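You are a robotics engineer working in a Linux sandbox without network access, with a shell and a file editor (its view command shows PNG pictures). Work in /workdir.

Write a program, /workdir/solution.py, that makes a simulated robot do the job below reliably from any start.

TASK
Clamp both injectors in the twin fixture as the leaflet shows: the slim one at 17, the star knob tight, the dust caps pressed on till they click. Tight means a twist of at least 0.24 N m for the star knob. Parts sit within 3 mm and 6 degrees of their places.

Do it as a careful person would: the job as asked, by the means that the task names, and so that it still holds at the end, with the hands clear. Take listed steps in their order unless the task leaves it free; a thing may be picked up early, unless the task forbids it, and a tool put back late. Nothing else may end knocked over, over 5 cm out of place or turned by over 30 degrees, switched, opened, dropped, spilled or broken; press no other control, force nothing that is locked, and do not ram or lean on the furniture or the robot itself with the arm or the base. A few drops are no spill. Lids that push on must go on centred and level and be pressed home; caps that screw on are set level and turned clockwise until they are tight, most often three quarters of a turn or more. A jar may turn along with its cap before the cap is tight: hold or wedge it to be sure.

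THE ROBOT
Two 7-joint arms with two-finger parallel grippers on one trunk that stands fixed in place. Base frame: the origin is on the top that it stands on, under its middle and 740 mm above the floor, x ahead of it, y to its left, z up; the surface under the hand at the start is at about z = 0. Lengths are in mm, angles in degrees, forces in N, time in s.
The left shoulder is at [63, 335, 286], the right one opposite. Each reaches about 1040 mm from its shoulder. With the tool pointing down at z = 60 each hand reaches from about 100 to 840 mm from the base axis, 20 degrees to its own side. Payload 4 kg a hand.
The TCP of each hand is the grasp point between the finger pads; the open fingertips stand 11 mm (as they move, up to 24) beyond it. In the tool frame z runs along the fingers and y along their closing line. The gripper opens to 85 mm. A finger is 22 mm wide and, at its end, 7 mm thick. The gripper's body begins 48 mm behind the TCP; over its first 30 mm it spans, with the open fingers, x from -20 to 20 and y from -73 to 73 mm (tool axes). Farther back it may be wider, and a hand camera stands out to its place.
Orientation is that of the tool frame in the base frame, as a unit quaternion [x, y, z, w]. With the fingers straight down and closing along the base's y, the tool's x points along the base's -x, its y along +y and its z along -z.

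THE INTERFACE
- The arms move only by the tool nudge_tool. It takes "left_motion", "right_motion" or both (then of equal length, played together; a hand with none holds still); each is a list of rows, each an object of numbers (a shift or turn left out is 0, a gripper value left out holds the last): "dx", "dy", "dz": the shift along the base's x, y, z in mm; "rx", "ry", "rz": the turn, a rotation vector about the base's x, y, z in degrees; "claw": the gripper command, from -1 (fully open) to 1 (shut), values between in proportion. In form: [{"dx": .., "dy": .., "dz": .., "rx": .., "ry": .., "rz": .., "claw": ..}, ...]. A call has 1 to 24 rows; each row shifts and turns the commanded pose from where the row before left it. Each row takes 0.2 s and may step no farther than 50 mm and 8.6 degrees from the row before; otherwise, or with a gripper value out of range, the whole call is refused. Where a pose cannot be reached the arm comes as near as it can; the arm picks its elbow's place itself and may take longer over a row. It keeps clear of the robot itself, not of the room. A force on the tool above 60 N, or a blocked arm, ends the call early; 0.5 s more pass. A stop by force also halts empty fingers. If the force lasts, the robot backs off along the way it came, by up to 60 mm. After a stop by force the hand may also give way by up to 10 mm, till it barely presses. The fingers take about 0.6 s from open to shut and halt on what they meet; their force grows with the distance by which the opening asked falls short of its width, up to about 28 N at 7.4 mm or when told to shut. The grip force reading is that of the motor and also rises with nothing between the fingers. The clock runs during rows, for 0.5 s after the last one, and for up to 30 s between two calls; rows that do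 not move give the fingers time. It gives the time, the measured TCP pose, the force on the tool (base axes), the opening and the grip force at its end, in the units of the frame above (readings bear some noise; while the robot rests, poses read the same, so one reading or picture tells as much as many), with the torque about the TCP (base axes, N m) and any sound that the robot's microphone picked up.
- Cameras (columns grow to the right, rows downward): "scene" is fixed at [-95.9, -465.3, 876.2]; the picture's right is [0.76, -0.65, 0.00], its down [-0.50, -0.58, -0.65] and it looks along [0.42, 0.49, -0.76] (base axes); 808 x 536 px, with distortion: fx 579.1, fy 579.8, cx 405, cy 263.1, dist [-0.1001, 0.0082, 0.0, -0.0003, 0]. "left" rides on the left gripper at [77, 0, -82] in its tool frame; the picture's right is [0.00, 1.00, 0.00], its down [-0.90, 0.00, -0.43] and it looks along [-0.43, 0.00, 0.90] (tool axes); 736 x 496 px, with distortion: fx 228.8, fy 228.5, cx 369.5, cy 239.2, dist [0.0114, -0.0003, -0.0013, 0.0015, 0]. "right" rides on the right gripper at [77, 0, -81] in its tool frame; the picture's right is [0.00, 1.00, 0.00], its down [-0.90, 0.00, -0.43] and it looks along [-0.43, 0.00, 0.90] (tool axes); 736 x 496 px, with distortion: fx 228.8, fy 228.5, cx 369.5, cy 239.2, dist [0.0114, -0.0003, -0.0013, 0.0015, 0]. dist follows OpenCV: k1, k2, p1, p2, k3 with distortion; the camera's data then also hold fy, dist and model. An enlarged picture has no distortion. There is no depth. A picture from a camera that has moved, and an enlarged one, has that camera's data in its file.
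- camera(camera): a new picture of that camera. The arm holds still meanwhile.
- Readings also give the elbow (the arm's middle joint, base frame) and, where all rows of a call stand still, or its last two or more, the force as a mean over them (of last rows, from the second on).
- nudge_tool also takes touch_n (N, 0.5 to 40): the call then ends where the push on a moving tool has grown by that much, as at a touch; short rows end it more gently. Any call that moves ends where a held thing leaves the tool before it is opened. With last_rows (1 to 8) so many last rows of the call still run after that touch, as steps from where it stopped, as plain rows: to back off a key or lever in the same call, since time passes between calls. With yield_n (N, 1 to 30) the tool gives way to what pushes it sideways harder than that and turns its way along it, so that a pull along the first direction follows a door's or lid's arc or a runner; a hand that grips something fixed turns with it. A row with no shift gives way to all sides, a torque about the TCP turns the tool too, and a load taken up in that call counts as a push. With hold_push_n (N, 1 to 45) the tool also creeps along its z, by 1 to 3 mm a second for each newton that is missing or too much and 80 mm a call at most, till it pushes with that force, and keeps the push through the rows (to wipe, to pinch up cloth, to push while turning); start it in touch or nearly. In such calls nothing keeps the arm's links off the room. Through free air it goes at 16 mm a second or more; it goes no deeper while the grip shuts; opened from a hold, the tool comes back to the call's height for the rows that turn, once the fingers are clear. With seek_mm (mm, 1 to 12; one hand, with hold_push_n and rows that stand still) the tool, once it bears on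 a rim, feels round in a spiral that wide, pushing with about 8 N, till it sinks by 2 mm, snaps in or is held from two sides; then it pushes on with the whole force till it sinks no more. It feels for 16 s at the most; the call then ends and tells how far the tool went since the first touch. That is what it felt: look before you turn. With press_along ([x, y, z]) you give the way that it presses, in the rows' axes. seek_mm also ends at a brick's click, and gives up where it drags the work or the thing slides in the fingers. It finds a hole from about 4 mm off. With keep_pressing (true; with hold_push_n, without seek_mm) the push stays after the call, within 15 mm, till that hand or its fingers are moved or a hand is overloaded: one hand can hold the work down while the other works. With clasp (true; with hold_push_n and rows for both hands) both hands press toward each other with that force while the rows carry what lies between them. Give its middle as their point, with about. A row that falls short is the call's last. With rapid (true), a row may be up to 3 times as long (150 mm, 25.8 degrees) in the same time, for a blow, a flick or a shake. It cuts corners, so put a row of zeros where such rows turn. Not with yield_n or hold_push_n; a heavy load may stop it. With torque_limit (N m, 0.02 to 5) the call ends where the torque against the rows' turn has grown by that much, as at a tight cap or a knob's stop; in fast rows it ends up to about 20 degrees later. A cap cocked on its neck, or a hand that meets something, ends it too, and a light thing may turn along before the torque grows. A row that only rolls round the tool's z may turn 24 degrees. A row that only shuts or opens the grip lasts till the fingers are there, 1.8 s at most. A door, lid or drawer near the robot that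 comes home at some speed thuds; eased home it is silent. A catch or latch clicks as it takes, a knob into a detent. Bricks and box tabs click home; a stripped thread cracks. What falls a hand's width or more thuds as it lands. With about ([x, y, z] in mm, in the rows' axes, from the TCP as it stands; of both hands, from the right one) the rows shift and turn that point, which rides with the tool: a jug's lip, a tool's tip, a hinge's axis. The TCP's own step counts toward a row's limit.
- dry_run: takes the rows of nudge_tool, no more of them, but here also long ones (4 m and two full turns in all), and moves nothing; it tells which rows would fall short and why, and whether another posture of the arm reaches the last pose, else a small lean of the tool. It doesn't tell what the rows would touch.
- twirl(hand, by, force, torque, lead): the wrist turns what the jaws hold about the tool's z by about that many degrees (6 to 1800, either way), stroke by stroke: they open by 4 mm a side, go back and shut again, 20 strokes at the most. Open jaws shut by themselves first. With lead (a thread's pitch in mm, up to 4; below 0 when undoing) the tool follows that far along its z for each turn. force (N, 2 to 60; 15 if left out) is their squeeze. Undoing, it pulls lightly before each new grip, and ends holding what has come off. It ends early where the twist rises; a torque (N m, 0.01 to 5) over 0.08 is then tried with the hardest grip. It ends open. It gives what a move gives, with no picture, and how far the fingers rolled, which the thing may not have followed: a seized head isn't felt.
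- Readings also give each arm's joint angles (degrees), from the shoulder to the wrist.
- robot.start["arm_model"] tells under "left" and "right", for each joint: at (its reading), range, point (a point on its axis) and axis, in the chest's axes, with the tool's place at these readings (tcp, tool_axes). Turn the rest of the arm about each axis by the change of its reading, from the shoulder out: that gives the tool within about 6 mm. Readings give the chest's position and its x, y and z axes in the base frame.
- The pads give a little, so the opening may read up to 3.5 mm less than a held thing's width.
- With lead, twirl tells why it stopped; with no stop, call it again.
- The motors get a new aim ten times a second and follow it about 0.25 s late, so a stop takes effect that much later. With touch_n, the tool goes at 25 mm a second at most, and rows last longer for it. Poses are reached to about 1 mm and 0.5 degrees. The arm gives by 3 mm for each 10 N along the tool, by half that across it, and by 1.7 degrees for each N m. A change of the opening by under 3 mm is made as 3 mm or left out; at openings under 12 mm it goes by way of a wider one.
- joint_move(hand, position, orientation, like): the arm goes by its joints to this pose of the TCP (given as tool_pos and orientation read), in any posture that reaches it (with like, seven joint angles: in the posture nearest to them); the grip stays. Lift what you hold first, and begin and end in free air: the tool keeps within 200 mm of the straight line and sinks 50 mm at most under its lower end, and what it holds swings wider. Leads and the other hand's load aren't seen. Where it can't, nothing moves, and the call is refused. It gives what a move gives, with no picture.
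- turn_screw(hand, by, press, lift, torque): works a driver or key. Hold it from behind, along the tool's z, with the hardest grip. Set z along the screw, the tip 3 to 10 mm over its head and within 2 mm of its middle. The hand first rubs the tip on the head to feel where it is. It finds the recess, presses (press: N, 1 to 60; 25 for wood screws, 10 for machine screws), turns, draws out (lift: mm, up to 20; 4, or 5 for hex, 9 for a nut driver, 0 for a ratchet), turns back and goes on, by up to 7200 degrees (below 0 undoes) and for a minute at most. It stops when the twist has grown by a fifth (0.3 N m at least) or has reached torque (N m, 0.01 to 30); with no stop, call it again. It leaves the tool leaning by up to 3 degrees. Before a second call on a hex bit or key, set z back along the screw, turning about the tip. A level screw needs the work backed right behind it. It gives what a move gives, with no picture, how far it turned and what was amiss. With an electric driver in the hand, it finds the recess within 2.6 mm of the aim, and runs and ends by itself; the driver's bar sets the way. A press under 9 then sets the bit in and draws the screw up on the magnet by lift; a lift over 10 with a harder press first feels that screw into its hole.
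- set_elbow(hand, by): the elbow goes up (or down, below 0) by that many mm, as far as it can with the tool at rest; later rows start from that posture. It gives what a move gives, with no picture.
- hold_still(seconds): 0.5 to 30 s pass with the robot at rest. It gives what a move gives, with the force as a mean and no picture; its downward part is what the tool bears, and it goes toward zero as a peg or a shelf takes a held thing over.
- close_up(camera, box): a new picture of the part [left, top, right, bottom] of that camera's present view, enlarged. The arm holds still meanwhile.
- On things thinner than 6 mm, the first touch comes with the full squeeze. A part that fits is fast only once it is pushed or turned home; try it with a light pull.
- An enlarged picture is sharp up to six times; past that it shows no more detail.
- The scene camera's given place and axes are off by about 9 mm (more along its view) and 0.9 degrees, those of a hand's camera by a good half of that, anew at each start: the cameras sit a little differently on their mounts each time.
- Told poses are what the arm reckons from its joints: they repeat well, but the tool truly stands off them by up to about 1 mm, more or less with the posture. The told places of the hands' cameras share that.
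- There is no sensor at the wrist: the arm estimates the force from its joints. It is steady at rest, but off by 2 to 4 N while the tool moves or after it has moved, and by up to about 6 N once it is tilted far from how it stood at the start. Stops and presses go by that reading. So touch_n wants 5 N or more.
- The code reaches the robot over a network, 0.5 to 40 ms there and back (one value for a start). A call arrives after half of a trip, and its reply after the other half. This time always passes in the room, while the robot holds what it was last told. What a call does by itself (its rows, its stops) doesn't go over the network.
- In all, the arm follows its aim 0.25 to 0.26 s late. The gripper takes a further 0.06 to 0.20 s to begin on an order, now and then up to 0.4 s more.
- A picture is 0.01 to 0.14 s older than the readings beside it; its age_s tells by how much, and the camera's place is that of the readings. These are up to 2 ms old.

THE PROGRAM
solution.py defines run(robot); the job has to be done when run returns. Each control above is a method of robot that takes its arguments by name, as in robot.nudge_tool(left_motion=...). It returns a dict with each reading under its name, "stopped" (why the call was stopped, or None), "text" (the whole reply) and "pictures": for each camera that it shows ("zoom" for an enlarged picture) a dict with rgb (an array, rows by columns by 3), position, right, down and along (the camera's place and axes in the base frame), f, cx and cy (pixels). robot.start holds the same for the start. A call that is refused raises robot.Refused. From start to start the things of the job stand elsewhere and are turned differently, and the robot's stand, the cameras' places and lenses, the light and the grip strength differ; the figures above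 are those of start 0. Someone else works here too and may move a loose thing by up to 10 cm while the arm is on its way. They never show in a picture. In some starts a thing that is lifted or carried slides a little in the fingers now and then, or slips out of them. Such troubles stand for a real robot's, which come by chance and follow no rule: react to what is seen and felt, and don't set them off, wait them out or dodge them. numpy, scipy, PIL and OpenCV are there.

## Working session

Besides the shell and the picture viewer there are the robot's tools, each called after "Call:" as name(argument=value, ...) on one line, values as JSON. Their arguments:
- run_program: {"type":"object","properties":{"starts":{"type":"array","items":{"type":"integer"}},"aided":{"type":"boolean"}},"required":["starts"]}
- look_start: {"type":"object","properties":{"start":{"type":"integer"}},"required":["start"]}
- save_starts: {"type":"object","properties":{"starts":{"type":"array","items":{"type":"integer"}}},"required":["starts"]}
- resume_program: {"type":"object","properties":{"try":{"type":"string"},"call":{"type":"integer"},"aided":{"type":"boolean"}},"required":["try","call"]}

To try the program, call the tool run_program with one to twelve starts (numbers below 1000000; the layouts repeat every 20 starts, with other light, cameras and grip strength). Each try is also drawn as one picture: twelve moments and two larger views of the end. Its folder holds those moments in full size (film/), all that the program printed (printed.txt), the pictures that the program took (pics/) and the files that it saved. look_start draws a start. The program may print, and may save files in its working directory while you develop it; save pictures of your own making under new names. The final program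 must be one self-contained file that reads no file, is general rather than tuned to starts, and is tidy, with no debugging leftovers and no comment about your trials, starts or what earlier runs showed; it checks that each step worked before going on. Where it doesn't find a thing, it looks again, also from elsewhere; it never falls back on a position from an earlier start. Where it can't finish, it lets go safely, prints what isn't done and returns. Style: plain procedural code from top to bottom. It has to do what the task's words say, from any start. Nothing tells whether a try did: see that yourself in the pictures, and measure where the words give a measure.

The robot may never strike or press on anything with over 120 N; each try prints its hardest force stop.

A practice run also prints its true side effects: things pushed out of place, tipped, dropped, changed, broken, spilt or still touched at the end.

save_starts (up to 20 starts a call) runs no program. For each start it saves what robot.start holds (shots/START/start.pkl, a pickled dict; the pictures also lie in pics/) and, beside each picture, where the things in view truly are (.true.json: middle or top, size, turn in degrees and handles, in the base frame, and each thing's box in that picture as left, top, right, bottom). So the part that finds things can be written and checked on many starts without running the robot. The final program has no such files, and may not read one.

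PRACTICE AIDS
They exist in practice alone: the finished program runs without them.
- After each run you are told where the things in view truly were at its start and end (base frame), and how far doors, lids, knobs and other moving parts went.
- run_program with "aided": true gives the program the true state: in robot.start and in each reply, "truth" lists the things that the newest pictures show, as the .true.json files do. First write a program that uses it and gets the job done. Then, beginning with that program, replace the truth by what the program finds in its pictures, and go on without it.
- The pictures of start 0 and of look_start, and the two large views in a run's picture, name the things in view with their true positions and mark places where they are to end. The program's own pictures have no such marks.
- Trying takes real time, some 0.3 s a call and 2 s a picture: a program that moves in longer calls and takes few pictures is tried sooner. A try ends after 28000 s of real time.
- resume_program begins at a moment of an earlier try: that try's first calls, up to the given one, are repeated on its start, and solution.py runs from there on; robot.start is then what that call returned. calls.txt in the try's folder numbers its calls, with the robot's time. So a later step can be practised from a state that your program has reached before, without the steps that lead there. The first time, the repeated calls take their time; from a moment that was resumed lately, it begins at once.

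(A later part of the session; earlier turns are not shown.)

```bash
cd /workdir && ls && ls dev dev/src runs && wc -l dev/src/*.py && cat dev/src/a_shapes.py
```

```text
dev
pics
runs
shots
solution.py
start0
dev:
ba.py
build.py
col.pkl
exphead.py
explib.py
fx.pkl
hooks.py
mlib.py
mont.py
src
sview.py
t1.py
t2.py
t3.py
t3b.py
t4.py
t5.py
t6.py
t7.py
tri.py
vt.py

dev/src:
a_shapes.py
b_fit.py
c_find.py
d_arm.py
e_look.py
f_parts.py
g_work.py
z_run.py

runs:
002_start0
003_start0
004_start0
005_start0
006_start0
007_start0
008_start0
009_start0
010_start0
011_start0
012_start20
012_start21
012_start22
012_start23
012_start24
012_start25
012_start26
012_start27
012_start28
012_start29
013_start30
013_start31
013_start32
013_start33
013_start34
013_start35
013_start36
013_start37
013_start38
013_start39
014_start40
014_start56
  203 dev/src/a_shapes.py
  178 dev/src/b_fit.py
  111 dev/src/c_find.py
  232 dev/src/d_arm.py
  141 dev/src/e_look.py
   80 dev/src/f_parts.py
  327 dev/src/g_work.py
   27 dev/src/z_run.py
 1299 total
"""Clamps two injectors in the twin fixture, step by step as its leaflet shows.

The hand cameras are first calibrated on the fixture. Each part is then found by
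its colour, measured by fitting its outline, carried over, measured again in the
fingers, lowered until it touches, and checked in its seat.

Lengths are in mm and angles in degrees. A pose is a pair (position, rotation matrix).
"""
import itertools

import cv2
import numpy as np
from scipy import ndimage
from scipy.spatial.transform import Rotation

# ---------------------------------------------------------------- geometry

UP = np.array([0.0, 0.0, 1.0])
LEVEL = np.eye(3)


def turn(x=0.0, y=0.0, z=0.0):
    """The rotation matrix of a rotation vector."""
    return Rotation.from_rotvec([x, y, z], degrees=True).as_matrix()


def turn_vector(rotation):
    return Rotation.from_matrix(rotation).as_rotvec(degrees=True)


def unit(vectors):
    return vectors / np.maximum(np.linalg.norm(vectors, axis=-1, keepdims=True), 1e-9)


def heading(vector):
    return np.degrees(np.arctan2(vector[1], vector[0]))


def angle_between(a, b):
    return np.degrees(np.arccos(np.clip(unit(a) @ unit(b), -1, 1)))


def standing(x, y, z=0.0, yaw=0.0):
    return np.array([x, y, z], float), turn(z=yaw)


def compose(outer, inner):
    return outer[0] + outer[1] @ inner[0], outer[1] @ inner[1]


def inverse(pose):
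    return -pose[1].T @ pose[0], pose[1].T


def shifted(pose, shift):
    return pose[0] + shift, pose[1]


def to_world(pose, points):
    return points @ pose[1].T + pose[0]


def to_local(pose, points):
    return (points - pose[0]) @ pose[1]


# ---------------------------------------------------------------- shapes
# A shape holds samples along its sharp edges (point and direction), the round walls
# whose outline depends on the view, and the solids that can hide an edge.

def join(*shapes):
    return {key: [item for shape in shapes for item in shape.get(key, [])]
            for key in ("edges", "walls", "lathes", "boxes")}


def placed(shape, x, z):
    """A shape moved along x and z within its frame."""
    return {"edges": [(e[0] + x, e[1], e[2] + z, *e[3:]) for e in shape["edges"]],
            "walls": [(w[0] + x, w[1], w[2], w[3] + z, w[4] + z) for w in shape["walls"]],
            "lathes": [(l[0] + x, l[1], l[2] + (0, z), l[3] + (0, z)) for l in shape["lathes"]],
            "boxes": [(low + (x, 0, z), high + (x, 0, z)) for low, high in shape["boxes"]]}


def circle(radius, z, x=0.0, y=0.0):
    angles = np.linspace(0, 2 * np.pi, int(np.clip(radius * 4, 16, 56)), endpoint=False)
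    cos, sin = np.cos(angles), np.sin(angles)
    return {"edges": [(x + radius * c, y + radius * s, z, -s, c, 0) for c, s in zip(cos, sin)]}


def segment(start, end, spacing):
    start, end = np.array(start, float), np.array(end, float)
    count = max(1, int(np.linalg.norm(end - start) / spacing))
    return {"edges": [(*(start + (end - start) * (i + 0.5) / count), *unit(end - start)) for i in range(count)]}


def polygon(corners, z, spacing):
    return join(*[segment((*a, z), (*b, z), spacing) for a, b in zip(corners, np.roll(corners, -1, 0))])


def lathe(outer, inner=((0, 0),), x=0.0, y=0.0, smooth=()):
    """A turned solid from its outer and inner (radius, z) profiles, both from the bottom up."""
    rims = [circle(r, z, x, y) for r, z in (*outer, *inner) if r > 0 and (r, z) not in smooth]
    walls = [(x, y, a[0], a[1], b[1]) for a, b in zip(outer, outer[1:]) if a[0] == b[0] and b[1] - a[1] > 2]
    return join(*rims, {"walls": walls, "lathes": [(x, y, np.array(outer, float), np.array(inner, float))]})


def solid(low, high):
    return {"boxes": [(np.array(low, float), np.array(high, float))]}


def block(length, width, bottom, top, x=0.0, spacing=4.0):
    corners = np.array([(1, 1), (-1, 1), (-1, -1), (1, -1)]) * (length / 2, width / 2) + (x, 0)
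    return join(polygon(corners, top, spacing), polygon(corners, bottom, spacing),
                *[segment((*c, bottom), (*c, top), spacing) for c in corners],
                solid((*corners[2], bottom), (*corners[0], top)))


def star(radii, z):
    angles = np.arange(7 * len(radii)) * 2 * np.pi / (7 * len(radii))
    return polygon(np.c_[np.cos(angles), np.sin(angles)] * np.tile(radii, 7)[:, None], z, 1.6)


def sleeve(bore):
    return lathe([(12, 0), (13, 1), (13, 20), (17.5, 20), (17.5, 31.3), (16.9, 32)],
                 [(bore, 0), (bore, 30.5), (bore + 1.45, 32)])


def injector(body):
    nut = [(11.5, 68), (11.5, 86)]
    return lathe([(1.5, 0), (3.5, 2.5), (3.5, 16), (body, 16), (body, 44), (body, 68), *nut, (10.4, 87.2), (6.9, 87.2),
                  (6.9, 103.5), (6.9, 119.2), (6.2, 120)],
                 [(0, 110), (1.5, 110), (1.5, 118.2), (2.9, 120)], smooth=[*nut, (1.5, 110)])


BORE_OFFSET = 52.0
STUD = lathe([(5, 58), (5, 149), (4, 150)])
FIXTURE = join(block(220, 100, 0.8, 7.2, spacing=6), block(164, 56, 8, 58), STUD,
               circle(17.75, 58, BORE_OFFSET), circle(17.75, 58, -BORE_OFFSET))
RACK = block(124, 48, 0, 52)
PERCH = join(block(44, 36, 0, 4, spacing=3), block(12, 34, 4, 12, spacing=3))
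REST = join(block(150, 44, 0, 5), solid((-30, -22, 5), (30, 22, 13)))
LEAFLET = join(segment((-210, 0, 1), (210, 0, 1), 6), segment((-210, 0, 6), (-210, 148, 263), 6),
               segment((210, 0, 6), (210, 148, 263), 6),
               *[solid((-210, z * 0.577, z), (210, 193, z + 15)) for z in range(0, 265, 15)])
LOBES = np.array([19.5, 17.15, 15.3, 17.15])
SHAPES = {
    "chamber": lathe([(15, 0), (16, 1), (16, 49.7), (16, 59.3), (15.4, 60)],
                     [(13.2, 0), (13.2, 59), (14.2, 60)], smooth=[(13.2, 0)]),
    "ring": lathe([(11.9, 0), (12.9, 1), (12.9, 9), (11.9, 10)], [(5.7, 0), (4.15, 1.5), (4.15, 8.5), (5.7, 10)]),
    "narrow sleeve": sleeve(8.8),
    "wide sleeve": sleeve(10.8),
    "slim injector": injector(8.5),
    "thick injector": injector(10.5),
    "bridge": join(block(136, 28, 0, 10, spacing=3), circle(6.5, 10), circle(9.5, 10, 52), circle(9.5, 10, -52)),
    "washer": lathe([(12.9, 0), (12.9, 3.5), (12.4, 4)], [(5.4, 0.5), (5.4, 3.4), (6, 4)]),
    "knob": join(star(LOBES, 16), star(LOBES, 29), star(LOBES - 0.9, 30),
                 lathe([(11, 0), (11, 16), (15, 16), (15, 30)], smooth=[(11, 16), (15, 16), (15, 30)])),
    "cap": lathe([(10.1, 0), (10.1, 1.5), (9.2, 1.5), (9.2, 14.7), (8.1, 16)]),
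}
SHAPES.update(fixture=FIXTURE, leaflet=LEAFLET, rack=RACK, perch=PERCH, rest=REST)
TRUNK = join(lathe([(50, 0), (50, 100)]), solid((-70, -28, 0), (70, 28, 135)), lathe([(22, 0), (22, 900)]),
             lathe([(50, 0), (50, 400)], x=60, y=330), lathe([(50, 0), (50, 400)], x=60, y=-330))
CAMERA_BODY = solid((60, -17, -120), (101, 17, -78))


def is_inside(shape, points, skin=0.15):
    """Which of the points, given in the shape's frame, lie within its solids."""
    inside = np.zeros(points.shape[:-1], bool)
    for low, high in shape["boxes"]:
        inside |= ((points > low + skin) & (points < high - skin)).all(-1)
    for x, y, outer, inner in shape["lathes"]:
        radius, z = np.hypot(points[..., 0] - x, points[..., 1] - y), points[..., 2]
        inside |= ((z > outer[0, 1] + skin) & (z < outer[-1, 1] - skin)
                   & (radius < np.interp(z, outer[:, 1], outer[:, 0]) - skin)
                   & (radius > np.interp(z, inner[:, 1], inner[:, 0]) + skin))
    return inside


def solid_corners(shape):
    """The corner points of each convex piece of a shape."""
    pieces = [np.array(list(itertools.product(*zip(low, high)))) for low, high in shape["boxes"]]
    for x, y, outer, _ in shape["lathes"]:
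        for ends in zip(outer, outer[1:]):
            pieces.append(np.array([edge[:3] for radius, z in ends for edge in circle(radius, z, x, y)["edges"]]))
    return pieces


def fingertip(width):
    """How far the fingertips stand beyond the TCP at an opening."""
    return 11 + 13 * (np.sqrt(57.1 ** 2 - (width / 2 - 4.9) ** 2) - 43) / 13.9


def gripper(width):
    """The hand as boxes in the tool frame."""
    tip, half = fingertip(width), width / 2
    boxes = [solid((-37, -42, -170), (37, 42, -52)), solid((-55, -15, -125), (-30, 15, -78)),
             solid((38, -46, -165), (80, 46, -140)), solid((-46, -46, -350), (46, 46, -170))]
    for near, far, thick, back, front in ((half, half + 7, 11, tip - 6, tip), (half, half + 14, 11, tip - 38, tip - 6),
                                          (10 + 0.35 * half, max(half + 33, 48), 19.5, -80, tip - 34)):
        boxes += [solid((-thick, near, back), (thick, far, front)), solid((-thick, -far, back), (thick, -near, front))]
    return join(*boxes)
```

```bash
cd /workdir && cat dev/src/b_fit.py dev/src/c_find.py
```

```text
# ---------------------------------------------------------------- fitting shapes to pictures
# A view holds a picture, its camera's pose and lens, and the hand that shows in it.

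def project(view, points):
    local = to_local(view["camera"], points)
    return local[..., :2] / np.maximum(local[..., 2:], 1.0) * view["f"] + view["centre"]


def in_frame(view, pixels, margin=2.0):
    size = np.array(view["rgb"].shape[1::-1])
    return ((pixels > margin) & (pixels < size - 1 - margin)).all(-1)


def sample(image, pixels):
    flat = pixels.reshape(-1, pixels.shape[-2], 2).astype(np.float32)
    values = cv2.remap(image, flat, None, cv2.INTER_LINEAR, borderMode=cv2.BORDER_REPLICATE)
    return values.reshape(pixels.shape[:-1] + image.shape[2:])


def scale_at(view, point):
    """Pixels for each mm near a point."""
    return view["f"] / np.linalg.norm(point - view["camera"][0])


def hand_depth(view, tool, width):
    """For every fourth pixel, how far from the camera the hand's own parts block the view."""
    rows, columns = np.mgrid[0:view["rgb"].shape[0] + 4:4, 0:view["rgb"].shape[1] + 4:4]
    eye, axes = compose(inverse(tool), view["camera"])
    rays = unit(np.dstack([columns - view["centre"][0], rows - view["centre"][1], 0 * rows + view["f"]])) @ axes.T
    depth = np.full(rows.shape, np.inf)
    for low, high in gripper(width)["boxes"]:
        bounds = np.array([low - eye, high - eye])[:, None, None] / (rays + 1e-12)
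        enter, leave = bounds.min(0).max(-1), bounds.max(0).min(-1)
        depth = np.where((enter > 0) & (enter < leave), np.minimum(depth, enter), depth)
    return depth


def is_seen(view, points, screens=()):
    """Which points lie in the picture with neither the hand nor one of the screens in front."""
    eye, pixels = view["camera"][0], project(view, points)
    cells = np.clip(np.round(pixels / 4), 0, np.array(view["depth"].shape[::-1]) - 1).astype(int)
    seen = in_frame(view, pixels) & (np.linalg.norm(points - eye, axis=-1) < view["depth"][cells[..., 1], cells[..., 0]])
    for shape, pose in screens:
        rays = points[:, None] + unit(eye - points)[:, None] * np.geomspace(0.7, 200, 64)[:, None]
        seen &= ~is_inside(shape, to_local(pose, rays)).any(1)
    return seen


def outline(view, shape, pose, screens=()):
    """The edge samples of a shape that the view can show, in the shape's frame."""
    eye = to_local(pose, view["camera"][0])
    edges = list(shape["edges"])
    for x, y, radius, bottom, top in shape["walls"]:
        toward = np.arctan2(eye[1] - y, eye[0] - x)
        spread = np.arccos(radius / max(np.hypot(eye[0] - x, eye[1] - y), radius))
        for angle in (toward - spread, toward + spread):
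            side = (x + radius * np.cos(angle), y + radius * np.sin(angle))
            edges += segment((*side, bottom), (*side, top), 2.5)["edges"]
    edges = np.array(edges)
    return edges[is_seen(view, to_world(pose, edges[:, :3]), [(shape, pose), *screens])]


def edge_pixels(view, edges, pose):
    """Where edge samples fall in a picture, and their normals there."""
    pixels = project(view, to_world(pose, edges[:, :3]))
    along = unit(project(view, to_world(pose, edges[:, :3] + 0.1 * edges[:, 3:])) - pixels)
    return pixels, along[:, ::-1] * (1, -1)


def edge_field(view, blur):
    """For each pixel, the doubled angle of its edge as a vector of length 0 (flat) to 1 (clear)."""
    blur = round(max(blur, 0.7) * 2) / 2
    if blur not in view["fields"]:
        smooth = cv2.GaussianBlur(view["log"], (0, 0), max(0.7, blur / 2))
        dy, dx = np.gradient(smooth, axis=(0, 1))
        xx, yy, xy = [cv2.GaussianBlur((a * b).sum(2), (0, 0), blur / 2) for a, b in ((dx, dx), (dy, dy), (dx, dy))]
        view["fields"][blur] = np.dstack([xx - yy, 2 * xy]) / (xx + yy + (0.035 / max(blur, 1.5)) ** 2)[..., None]
    return view["fields"][blur]


def match(view, edges, pose, shifts, blur):
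    """How well the picture's edges run along the samples, summed, for each shift of the pose."""
    normals = edge_pixels(view, edges, pose)[1]
    doubled = np.c_[normals[:, 0] ** 2 - normals[:, 1] ** 2, 2 * normals[:, 0] * normals[:, 1]]
    pixels = project(view, to_world(pose, edges[:, :3]) + shifts[:, None])
    return (sample(edge_field(view, blur), pixels) * doubled).sum((1, 2))


def agreement(views, shape, pose, screens=()):
    """The mean match of a shape's edges at a pose (1 at best, about 0 by chance) and their number."""
    total, count = 0.0, 0
    for view in views:
        edges = outline(view, shape, pose, screens)
        if len(edges):
            total += match(view, edges, pose, np.zeros((1, 3)), scale_at(view, pose[0]) * 0.25)[0]
            count += len(edges)
    return total / max(count, 20), count


def grid(spans, step, axes=LEVEL):
    """All shifts along three axes within their spans."""
    steps = [np.arange(-int(span / step), int(span / step) + 1) * step for span in spans]
    return np.array(list(itertools.product(*steps)), float) @ axes.T


def search(views, shape, poses, shifts, step, screens=()):
    """The best match among the given poses, each tried with all shifts."""
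    best = (-1.0, poses[0])
    for pose in poses:
        total, count = np.zeros(len(shifts)), 0
        for view in views:
            edges = outline(view, shape, pose, screens)
            edges = edges[::1 + len(edges) // 160]
            if len(edges):
                total += match(view, edges, pose, shifts, scale_at(view, pose[0]) * step * 0.6)
                count += len(edges)
        if total.max() / max(count, 20) > best[0]:
            best = (total.max() / max(count, 20), shifted(pose, shifts[total.argmax()]))
    return best[1]


def nearest_edges(view, pixels, normals, reach):
    """The strongest edge within reach along each normal, and whether there is one."""
    offsets = np.arange(-reach - 1.5, reach + 1.51, 0.5)
    across = pixels[:, None] + normals[:, None] * offsets[:, None]
    along = normals[:, None, ::-1] * (1, -1)
    profile = sum(sample(view["log"], across + k * along) for k in (-2, -1, 0, 1, 2)) / 5
    slope, offsets = np.linalg.norm(profile[:, 2:] - profile[:, :-2], axis=2), offsets[1:-1]
    index = np.argmax((slope * np.exp(-(offsets / reach) ** 2))[:, 1:-1], 1) + 1
    before, peak, after = [slope[np.arange(len(index)), index + k] for k in (-1, 0, 1)]
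    fine = np.clip(0.25 * (before - after) / np.minimum(before - 2 * peak + after, -1e-6), -0.5, 0.5)
    found = (peak >= 0.97 * np.maximum(before, after)) & (peak > 0.015)
    return pixels + normals * (offsets[index] + fine)[:, None], found


def solve(misfit, values, doubts, tolerance):
    """Robust least squares for values that are expected to be 0, give or take their doubts."""
    free = np.flatnonzero(doubts)
    values = values.copy()
    for _ in range(3):
        errors = misfit(values)
        slopes = np.array([(misfit(values + 1e-3 * np.eye(len(values))[i]) - errors) / 1e-3 for i in free])
        weights = 1 / (tolerance ** 2 + errors ** 2) / 8
        stiffness = 1 / doubts[free] ** 2
        values[free] -= np.linalg.solve((slopes * weights) @ slopes.T + np.diag(stiffness),
                                        slopes @ (weights * errors) + stiffness * values[free])
    return values


def adjusted(pose, values, axes=LEVEL):
    """A pose shifted along and turned about the given axes by six values."""
    return pose[0] + axes @ values[:3], turn(*(axes @ values[3:6])) @ pose[1]


def refine(views, shape, pose, doubts, reach, screens=(), axes=LEVEL):
    """Draws a shape onto the edges that lie within reach (mm) of its own."""
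    values, doubts = np.zeros(6), np.array(doubts, float)
    for share in (1.0, 0.6, 0.35, 0.25):
        now, pairs = adjusted(pose, values, axes), []
        for view in views:
            edges = outline(view, shape, now, screens)
            if len(edges):
                pixels, normals = edge_pixels(view, edges, now)
                span = max(1.5, reach * share * scale_at(view, pose[0]))
                targets, found = nearest_edges(view, pixels, normals, span)
                pairs.append((view, edges[found, :3], targets[found], normals[found] / span))
        if not pairs:
            break

        def misfit(trial):
            moved = adjusted(pose, trial, axes)
            return np.concatenate([((project(view, to_world(moved, points)) - targets) * normals).sum(1)
                                   for view, points, targets, normals in pairs])

        values = solve(misfit, values, doubts, 0.3)
    return adjusted(pose, values, axes)


# ---------------------------------------------------------------- finding things on the table

CELL = 3.0
TABLE = np.dstack(np.meshgrid(np.arange(-90, 660, CELL), np.arange(-660, 750, CELL), [0.0], indexing="ij")).reshape(
    250, 470, 3)


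def table_colour(view):
    """The mean log colour of the bare table in a wide view."""
    spots = grid((170, 480, 0), 15) + (290, 60, 0)
    spots = spots[is_seen(view, spots)]
    return np.median(sample(np.log(view["rgb"].astype(np.float32) + 8), project(view, spots)), 0)


def colour_mask(view, colour):
    """The pixels of a colour, judged against the table's."""
    if colour not in view["fields"]:
        level = np.log(cv2.GaussianBlur(view["rgb"].astype(np.float32), (0, 0), 0.7) + 8) - view["table"]
        red, blue, light = level[..., 0] - level[..., 1], level[..., 2] - level[..., 1], level.max(2)
        hue, vivid = np.degrees(np.arctan2(blue, red)), np.hypot(red, blue)
        bare = (vivid < 0.055) & (light > -0.65)
        view["fields"].update({name: mask.astype(np.float32) for name, mask in {
            "blue": (vivid > 0.35) & (hue > 100) & (hue < 160),
            "red": (vivid > 0.35) & (hue > -14) & (hue < 25),
            "copper": (vivid > 0.17) & (hue > -50) & (hue < -15),
            "yellow": (vivid > 0.22) & (hue > -112) & (hue < -55),
            "black": (vivid < 0.3) & (light < -0.55),
            "grey": (vivid < 0.25) & (blue > 0.05) & (light > -0.7),
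            "bare": bare, "covered": ~bare}.items()})
    return view["fields"][colour]


def colour_map(views, colour, z):
    """For each cell of the table, the share of the views that show a colour at a height over it."""
    total, weight = np.zeros(TABLE.shape[:2]), np.full(TABLE.shape[:2], 1e-3)
    points = TABLE + z * UP
    for view in views:
        steepness = unit(view["camera"][0] - points)[..., 2]
        trust = is_seen(view, points) * (steepness > 0.55) * steepness ** 3
        total += trust * sample(colour_mask(view, colour), project(view, points))
        weight += trust
    return (total / weight).astype(np.float32)


def patches(share, length, width, allowed, count):
    """The best places for a patch of a given size in a colour map, as (score, x, y, yaw)."""
    reach = int(length / 2 / CELL) + 6
    x, y = np.mgrid[-reach:reach + 1, -reach:reach + 1] * CELL
    yaws = np.arange(0, 180, np.clip(1200 / length, 3, 30)) if length > width else [0.0]
    scores = []
    for yaw in np.radians(yaws):
        along, across = x * np.cos(yaw) + y * np.sin(yaw), y * np.cos(yaw) - x * np.sin(yaw)
        beyond = np.hypot(np.maximum(abs(along) - (length - width) / 2, 0), across) - width / 2
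        body, margin = beyond <= 0, (beyond > 4) & (beyond < 14)
        scores.append(cv2.filter2D(share, -1, body / body.sum() - margin / margin.sum()))
    best, found = np.max(scores, 0) * allowed, []
    while len(found) < count and best.max() > 0.15:
        cell = np.unravel_index(best.argmax(), best.shape)
        found.append((best[cell], *TABLE[cell][:2], yaws[np.argmax([score[cell] for score in scores])]))
        best[np.linalg.norm(TABLE - TABLE[cell], axis=2) < max(width, length / 2)] = 0
    return found


def best_views(views, point, count=3):
    """The nearest views that show a point and its surroundings."""
    around = point + grid((15, 15, 0), 15)
    showing = [view for view in views if is_seen(view, around).mean() > 0.7]
    return sorted(showing, key=lambda view: np.linalg.norm(view["camera"][0] - point))[:count]


def candidates(views, shape, look, allowed, count, yaws=(0,), z=0.0):
    """Places where a standing shape may be, best first, as (score, pose)."""
    colour, height, length, width = look
    found = []
    for score, x, y, yaw in patches(colour_map(views, colour, height), length, width, allowed, count):
        near = best_views(views, np.array([x, y, height]))
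        if near:
            span = 6 + length / 12
            pose = search(near, shape, [standing(x, y, z, yaw + extra) for extra in yaws], grid((span, span, 0), 2.5), 2.5)
            pose = refine(near, shape, pose, (3, 3, 0, 0, 0, 3 if len(yaws) > 1 else 0), 3)
            found.append((score + agreement(near, shape, pose)[0], pose))
    return sorted(found, key=lambda entry: -entry[0])


def away_from(pose, length, width):
    """The table's cells outside a rectangle."""
    local = abs(to_local(pose, TABLE))
    return (local[..., 0] > length / 2) | (local[..., 1] > width / 2)


def find_fixture(views):
    for view in views:
        for score, pose in candidates([view], FIXTURE, ("black", 25, 200, 85), TABLE[..., 0] > 120, 2, (-4, -2, 0, 2, 4)):
            if score > 1.2:
                return pose
    return None


def find_leaflet(views, fixture):
    """The leaflet's pose, by its front edge, where the bare table behind the fixture ends."""
    covered, ahead = colour_map(views, "covered", 0), TABLE - fixture[0]
    border = np.roll(covered, -3, 0) * (1 - np.roll(covered, 3, 0))
    found = patches(border, 420, 18, (abs(ahead[..., 0] - 190) < 120) & (abs(ahead[..., 1]) < 300), 1)
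    if not found:
        return None
    _, x, y, yaw = found[0]
    near = best_views(views, np.array([x, y, 0]))
    return search(near, LEAFLET, [standing(x, y, 0, yaw - 180 + extra) for extra in (-3, -1.5, 0, 1.5, 3)],
                  grid((9, 45, 0), 3), 3)
```

```bash
cd /workdir && cat dev/src/d_arm.py dev/src/e_look.py
```

```text
# ---------------------------------------------------------------- moving the arms

SHOULDERS = {"left": np.array([60.0, 330.0, 286.0]), "right": np.array([60.0, -330.0, 286.0])}
UPPER_ARM, FOREARM, HAND_LENGTH = 421.0, 314.0, 309.5
DOWN = np.diag([-1.0, 1.0, -1.0])
FULLY_OPEN = 85.0


def pointing(yaw, tilt=0.0):
    """The tool pointing down. At yaw 0 its camera is on the robot's side; a tilt below 0 lowers the camera."""
    return turn(z=yaw) @ turn(y=tilt) @ DOWN


PARKED = {"left": (np.array([110.0, 640.0, 350.0]), pointing(250)),
          "right": (np.array([110.0, -640.0, 350.0]), pointing(110))}


def tool_pose(job, hand):
    return np.array(job["now"][hand + "_tool_pos"]), Rotation.from_quat(job["now"][hand + "_orientation"]).as_matrix()


def opening(job, hand):
    return job["now"][hand + "_width"]


def arm_coordinates(hand, pose):
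    """A pose as the wrist's radius and bearing from the shoulder, the TCP's height, and the tool's angles."""
    wrist = pose[0] - HAND_LENGTH * pose[1][:, 2] - SHOULDERS[hand]
    yaw, tilt, roll = Rotation.from_matrix(pose[1] @ DOWN).as_euler("ZYX", degrees=True)
    return np.array([np.hypot(*wrist[:2]), heading(wrist), pose[0][2], (yaw - heading(wrist)) % 360, tilt, roll])


def arm_pose(hand, coordinates):
    radius, bearing, height, yaw, tilt, roll = coordinates
    axes = turn(z=bearing + yaw) @ turn(y=tilt) @ turn(x=roll) @ DOWN
    position = SHOULDERS[hand] + radius * turn(z=bearing)[:, 0] + HAND_LENGTH * axes[:, 2]
    return np.array([position[0], position[1], height]), axes


def strain(hand, pose):
    """A cost that grows toward the arm's limits and is infinite beyond them."""
    stretch = np.linalg.norm(pose[0] - HAND_LENGTH * pose[1][:, 2] - SHOULDERS[hand])
    twist = abs(arm_coordinates(hand, pose)[3] - 180)
    if not 249 < stretch < 722 or twist > 156:
        return np.inf
    return 0.01 * stretch + 0.2 * max(0, 275 - stretch) + 0.2 * max(0, stretch - 640) + 0.3 * max(0, twist - 125)


def route(hand, start, goal):
    """Poses along a nearly straight way that keeps off the arm's own base and within the wrist's turn."""
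    first, last = arm_coordinates(hand, start), arm_coordinates(hand, goal)
    sweep = min(abs(last[1] - first[1]), 150) / 180
    poses = []
    for share in np.linspace(0, 1, 81)[1:]:
        between = first + (last - first) * share
        chord = np.sinc(sweep) / ((1 - share) * np.sinc((1 - share) * sweep) / first[0]
                                  + share * np.sinc(share * sweep) / last[0])
        between[0] = max(chord, min(first[0], last[0], 300))
        poses.append(arm_pose(hand, between))
    return poses


def straight(start, goal, step):
    shift, swing = goal[0] - start[0], turn_vector(goal[1] @ start[1].T)
    count = int(max(np.linalg.norm(shift) / step, np.linalg.norm(swing) / 8)) + 1
    return [(start[0] + shift * k / count, turn(*(swing * k / count)) @ start[1]) for k in range(1, count + 1)]


def thinned(start, poses, step, angle):
    """As few of the poses as keep each step within the limits."""
    kept = [start]
    for pose, following in zip(poses, poses[1:]):
        if (np.linalg.norm(following[0] - kept[-1][0]) > step
                or np.linalg.norm(turn_vector(following[1] @ kept[-1][1].T)) > angle):
            kept.append(pose)
    return kept[1:] + poses[-1:]


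def motion_rows(start, poses):
    steps = [np.r_[b[0] - a[0], turn_vector(b[1] @ a[1].T)] for a, b in zip([start] + poses, poses)]
    return [dict(zip(("dx", "dy", "dz", "rx", "ry", "rz"), step.tolist())) for step in steps]


def follow(job, hand, poses, **options):
    """Moves through the poses and comes to rest. Tells whether nothing stopped the move."""
    rows = motion_rows(tool_pose(job, hand), poses) + [{}]
    job["heard"] = ""
    for first in range(0, len(rows), 24):
        job["now"] = job["robot"].nudge_tool(**{hand + "_motion": rows[first:first + 24]}, **options)
        job["heard"] += job["now"]["text"].partition("heard:")[2].partition("\n")[0]
        if job["now"]["stopped"]:
            return False
    return True


def glide(job, hand, goal, step=30.0, **options):
    return follow(job, hand, straight(tool_pose(job, hand), goal, step), **options)


def rise(job, hand, height, step=30.0):
    return glide(job, hand, shifted(tool_pose(job, hand), height * UP), step)


def settle(job, hand, goal):
    """Works off the small error that a move leaves."""
    for _ in range(3):
        if np.linalg.norm((tool_pose(job, hand)[0] - goal[0])[:2]) < 0.35 or not glide(job, hand, goal, 5):
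            break


def set_opening(job, hand, width):
    claw = float(np.clip(1 - 2 * width / FULLY_OPEN, -1, 1))
    job["now"] = job["robot"].nudge_tool(**{hand + "_motion": [{"claw": claw}]})


def take_posture(job, hand, pose):
    """Goes to a pose by the joints, with the elbow up and the wrist unwound."""
    radius, bearing, _, yaw, _, _ = arm_coordinates(hand, pose)
    lift = pose[0][2] + HAND_LENGTH - SHOULDERS[hand][2]
    stretch, side = np.hypot(radius, lift), 1 if hand == "left" else -1
    elbow = np.degrees(np.arccos((stretch ** 2 - UPPER_ARM ** 2 - FOREARM ** 2) / (2 * UPPER_ARM * FOREARM)))
    shoulder = np.degrees(np.arctan2(radius, lift)
                          - np.arccos((stretch ** 2 + UPPER_ARM ** 2 - FOREARM ** 2) / (2 * UPPER_ARM * stretch)))
    like = np.array([-side * bearing, shoulder, 0, elbow, 0, 180 - shoulder - elbow, side * (180 - yaw)])
    job["now"] = job["robot"].joint_move(hand=hand, position=pose[0].tolist(), like=like.tolist(),
                                         orientation=Rotation.from_matrix(pose[1]).as_quat().tolist())


# ---------------------------------------------------------------- keeping clear of things

MARGINS = (3.0, 6.0, 9.0, 15.0)


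def table_cells(points):
    cells = np.round((points[..., :2] - TABLE[0, 0, :2]) / CELL).astype(int)
    return np.clip(cells, 0, np.array(TABLE.shape[:2]) - 1)


def height_map(items):
    """The height of the given (shape, pose) items over each cell of the table."""
    heights = np.zeros(TABLE.shape[:2], np.float32)
    for shape, pose in items:
        for corners in solid_corners(shape):
            corners, layer = to_world(pose, corners), np.zeros_like(heights)
            hull = cv2.convexHull(table_cells(corners)[:, ::-1].astype(np.int32))
            heights = np.maximum(heights, cv2.fillConvexPoly(layer, hull, float(corners[:, 2].max())))
    return heights


def widened(heights, margin):
    size = 2 * int(round(margin / CELL)) + 1
    return cv2.dilate(heights, cv2.getStructuringElement(cv2.MORPH_ELLIPSE, (size, size)))


def items_of(job, without=None):
    return [(SHAPES[thing["kind"]], thing["pose"]) for thing in job["things"] if thing is not without]


def obstacle_maps(job, without=None):
    heights = height_map(items_of(job, without) + [(TRUNK, standing(0, 0))])
    return [widened(heights, margin) for margin in MARGINS]


def hand_points(*widths):
    """Points all over the hand at the given openings, in the tool frame."""
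    points = []
    for low, high in join(CAMERA_BODY, *[gripper(width) for width in widths])["boxes"]:
        spacing = 5.0 if low[2] > -40 else 11.0
        lattice = np.array(list(itertools.product(
            *[np.linspace(a, b, int((b - a) / spacing) + 2) for a, b in zip(low, high)])))
        points.append(lattice[((lattice == low) | (lattice == high)).any(1)])
    return np.unique(np.concatenate(points), axis=0)


def room(maps, points, pose):
    """The widest of the margins that the hand keeps on its way down to a pose, or 0."""
    points = to_world(pose, points)
    cells, above_tips = tuple(table_cells(points).T), points[:, 2] - points[:, 2].min()
    free = [margin for margin, heights in zip(MARGINS, maps)
            if (points[:, 2] - np.minimum(margin + 3, above_tips / 4) > heights[cells]).all()]
    return max(free, default=0.0)


def cruise(job, hand, start, goal):
    """The poses of a way over everything on the table: up, across and down."""
    held = job["held"]
    points = hand_points(opening(job, hand))[::3]
    if held:
        points = np.concatenate([points, *[to_world(held["in_hand"], c) for c in solid_corners(SHAPES[held["kind"]])]])
    heights = np.maximum(widened(height_map(items_of(job, held)), 24), 80 if held else 130)
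    level = 0.0
    for pose in [start] + route(hand, start, goal)[3::4]:
        spots = to_world(pose, points)
        level = max(level, pose[0][2] + (heights[tuple(table_cells(spots).T)] + 20 - spots[:, 2]).max())
    top, over = [shifted(pose, max(0.0, level - pose[0][2]) * UP) for pose in (start, goal)]
    return top, over


def travel(job, hand, goal):
    """Goes to a pose over everything on the table. Tells whether it got there."""
    start = tool_pose(job, hand)
    top, over = cruise(job, hand, start, goal)
    across = thinned(top, route(hand, top, over), 45, 8.3)
    poses = straight(start, top, 35) + [top] + across + [over] + straight(over, goal, 30)
    job["parked"].discard(hand)
    return follow(job, hand, poses) and np.linalg.norm(tool_pose(job, hand)[0] - goal[0]) < 6


def can_visit(job, hand, goals):
    """Asks the robot whether the hand can travel to each of the poses in turn."""
    start, poses = tool_pose(job, hand), []
    for goal in goals:
        top, over = cruise(job, hand, poses[-1] if poses else start, goal)
        poses += [top] + route(hand, top, over)[9::10] + [goal]
    try:
        return "fall short" not in job["robot"].dry_run(**{hand + "_motion": motion_rows(start, poses)})["text"]
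    except job["robot"].Refused:
        return False


def park(job, hand):
    if hand not in job["parked"]:
        arrived = travel(job, hand, PARKED[hand])
        if not arrived or abs(job["now"][hand + "_joint angles"][2]) > 25:
            take_posture(job, hand, PARKED[hand])
        job["parked"].add(hand)


def make_way_for(job, hand):
    park(job, "right" if hand == "left" else "left")


# ---------------------------------------------------------------- the hand cameras

MOUNT = (np.array([77.0, 0.0, -81.5]), np.array([[0, 1, 0], [-0.9024, 0, -0.4309], [-0.4309, 0, 0.9024]]).T)
SURVEY = [("left", 380, 170), ("left", 230, 90), ("left", 360, 500), ("left", 150, 590), ("left", 300, -110),
          ("right", 160, -100), ("right", 380, -130), ("right", 380, -430), ("right", 190, -590)]


def correct_view(view, lens):
    """Applies a calibration: a bias of the told place, a shift and turn of the camera, and a zoom."""
    told = shifted(view["told"], -lens["bias"])
    view["camera"] = compose(told, adjusted(standing(0, 0), lens["errors"]))
    view["f"] = view["told_f"] * (1 + lens["errors"][6])


def take_picture(job, hand, points=None):
    """A new view from a hand's camera: all of it, or enlarged round the given points."""
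    lens, tool = job["lenses"][hand], tool_pose(job, hand)
    size = lens["size"]
    middle, half = size / 2, size / 2
    if points is not None:
        pixels = project(dict(lens, camera=compose(tool, MOUNT)), points)
        half = size / 2 * np.clip(((np.ptp(pixels, axis=0) + 24) / size).max(), 1 / 6, 1)
        middle = np.clip((pixels.min(0) + pixels.max(0)) / 2, half, size - half)
    box = np.round(np.r_[middle - half, middle + half]).astype(int).tolist()
    picture = job["robot"].close_up(camera=hand, box=box)["pictures"]["zoom"]
    axes = Rotation.from_matrix(np.array([picture["right"], picture["down"], picture["along"]]).T).as_matrix()
    view = {"rgb": picture["rgb"], "hand": hand, "tool": tool, "width": opening(job, hand), "fields": {},
            "log": np.log(cv2.GaussianBlur(picture["rgb"].astype(np.float32), (0, 0), 0.8) + 25),
            "told": (np.array(picture["position"], float), axes), "told_f": picture["f"],
            "centre": np.array([picture["cx"], picture["cy"]])}
    correct_view(view, lens)
    view["depth"] = hand_depth(view, tool, view["width"])
    if points is None and "table" not in lens:
        lens["table"] = table_colour(view)
    view["table"] = lens.get("table")
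    return view


def corners_of(kind, pose, margin=0.0):
    points = to_world(pose, np.concatenate(solid_corners(SHAPES[kind])))
    return np.concatenate([points + shift for shift in np.r_[LEVEL[:2], -LEVEL[:2]] * margin])


def adjust_camera(views, lens, fixture):
    """Fits a camera's errors and the fixture's pose to several views of the fixture at once."""
    mounts = np.concatenate([np.c_[view["tool"][1], LEVEL] for view in views] + [0.3 * np.eye(6)])
    gaps = np.concatenate([view["told"][0] - compose(view["tool"], MOUNT)[0] for view in views] + [np.zeros(6)])
    lens["bias"] = np.linalg.lstsq(mounts, gaps, rcond=None)[0][3:]
    values, doubts = np.zeros(13), np.array([5, 5, 9, 0.7, 0.7, 0.7, 0.004, 20, 20, 0.7, 0, 0, 5])
    guesses = []
    for view in views:
        pose = search([view], FIXTURE, [adjusted(fixture, np.r_[0, 0, z, 0, 0, yaw]) for z in (-12, -6, 0, 6, 12)
                                        for yaw in (-1.5, 0, 1.5)], grid((18, 18, 0), 1.5), 1.5)
        guesses.append(refine([view], FIXTURE, pose, (4, 4, 4, 1, 1, 1), 3))
    for reach in (2.0, 2.0, 1.2, 0.8):
        pairs = []
        for view, pose in zip(views, guesses):
            edges = outline(view, FIXTURE, pose)
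            pixels, normals = edge_pixels(view, edges, pose)
            span = max(1.5, reach * scale_at(view, pose[0]))
            targets, found = nearest_edges(view, pixels, normals, span)
            pairs.append((view, edges[found, :3], targets[found], normals[found] / span))

        def misfit(trial):
            lens["errors"] = trial[:7]
            for view in views:
                correct_view(view, lens)
            pose = adjusted(fixture, trial[7:])
            return np.concatenate([((project(view, to_world(pose, points)) - targets) * normals).sum(1)
                                   for view, points, targets, normals in pairs])

        values = solve(misfit, solve(misfit, values, doubts, 2.0), doubts, 0.3)
        misfit(values)
        guesses = [adjusted(fixture, values[7:])] * len(views)
    return guesses[0]


def red_end(views, fixture):
    """1 if the red mark of bore 17 is at the fixture's +x end, -1 if at the other, 0 if it isn't seen."""
    votes = 0.0
    for view, end, face in itertools.product(views, (1, -1), (1, -1)):
        spots = to_world(fixture, grid((12, 0, 6), 2) + (end * BORE_OFFSET, face * 28.2, 18))
        spots = spots[is_seen(view, spots, [(FIXTURE, fixture)])]
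        if len(spots):
            votes += end * sample(colour_mask(view, "red"), project(view, spots)).sum()
    return int(np.sign(votes)) if abs(votes) > 8 else 0


def calibrate(job, hand, rough):
    """Looks at the fixture from all round. Keeps its pose as this hand sees it and returns the views."""
    maps, points = obstacle_maps(job), hand_points(FULLY_OPEN)
    bearing, views = heading(rough[0] - SHOULDERS[hand]), []
    turns = [(35, 0), (90, -14), (145, 14), (215, -14), (270, 14), (325, 0)]
    for twist, tilt in turns if hand == "left" else turns[::-1]:
        axes = pointing(bearing + twist, tilt)
        choices = [(rough[0] + (0, 0, 215) + out * pointing(bearing + twist)[:, 0], axes) for out in (40, 0, -40)]
        goal = next((pose for pose in choices if strain(hand, pose) < np.inf and room(maps, points, pose) >= 15), None)
        if goal is not None and travel(job, hand, goal):
            views.append(take_picture(job, hand, corners_of("fixture", rough, 10)))
    if len(views) >= 4:
        pose = adjust_camera(views, job["lenses"][hand], rough)
        if agreement(views, FIXTURE, pose)[0] > 0.5:
            job["fixture"][hand] = pose
    return views


def survey_view(job, hand, x, y):
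    make_way_for(job, hand)
    yaw = 180 + np.clip(heading(np.array([x, y]) - SHOULDERS[hand][:2]), -40, 40) * (x < 200)
    travel(job, hand, (np.array([x, y, 340.0]), pointing(yaw)))
    return take_picture(job, hand)


def get_bearings(job):
    """Finds the fixture and the leaflet, calibrates both cameras, and returns wide views of the whole table."""
    take_posture(job, "right", PARKED["right"])
    job["parked"].add("right")
    take_posture(job, "left", (np.array([*SURVEY[0][1:], 340.0]), pointing(180)))
    wide, close = [], []
    for hand in ("left", "right"):
        wide += [survey_view(job, *stop) for stop in SURVEY if stop[0] == hand]
        rough = job["fixture"]["left"] if hand == "right" else find_fixture(wide)
        if rough is None:
            return None
        leaflet = find_leaflet(wide, rough)
        job["things"] = [{"kind": kind, "pose": pose} for kind, pose in (("fixture", rough), ("leaflet", leaflet)) if pose]
        for _ in range(2):
            if hand not in job["fixture"]:
                views = calibrate(job, hand, standing(*rough[0][:2], 0, heading(rough[1][:, 0])))
        if hand not in job["fixture"]:
            return None
        close += views
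        for view in wide:
            correct_view(view, job["lenses"][view["hand"]])
    end = red_end(close, job["fixture"]["left"])
    if not end:
        return None
    job["fixture"] = {hand: compose(pose, standing(0, 0, 0, 90 - 90 * end)) for hand, pose in job["fixture"].items()}
    return wide
```

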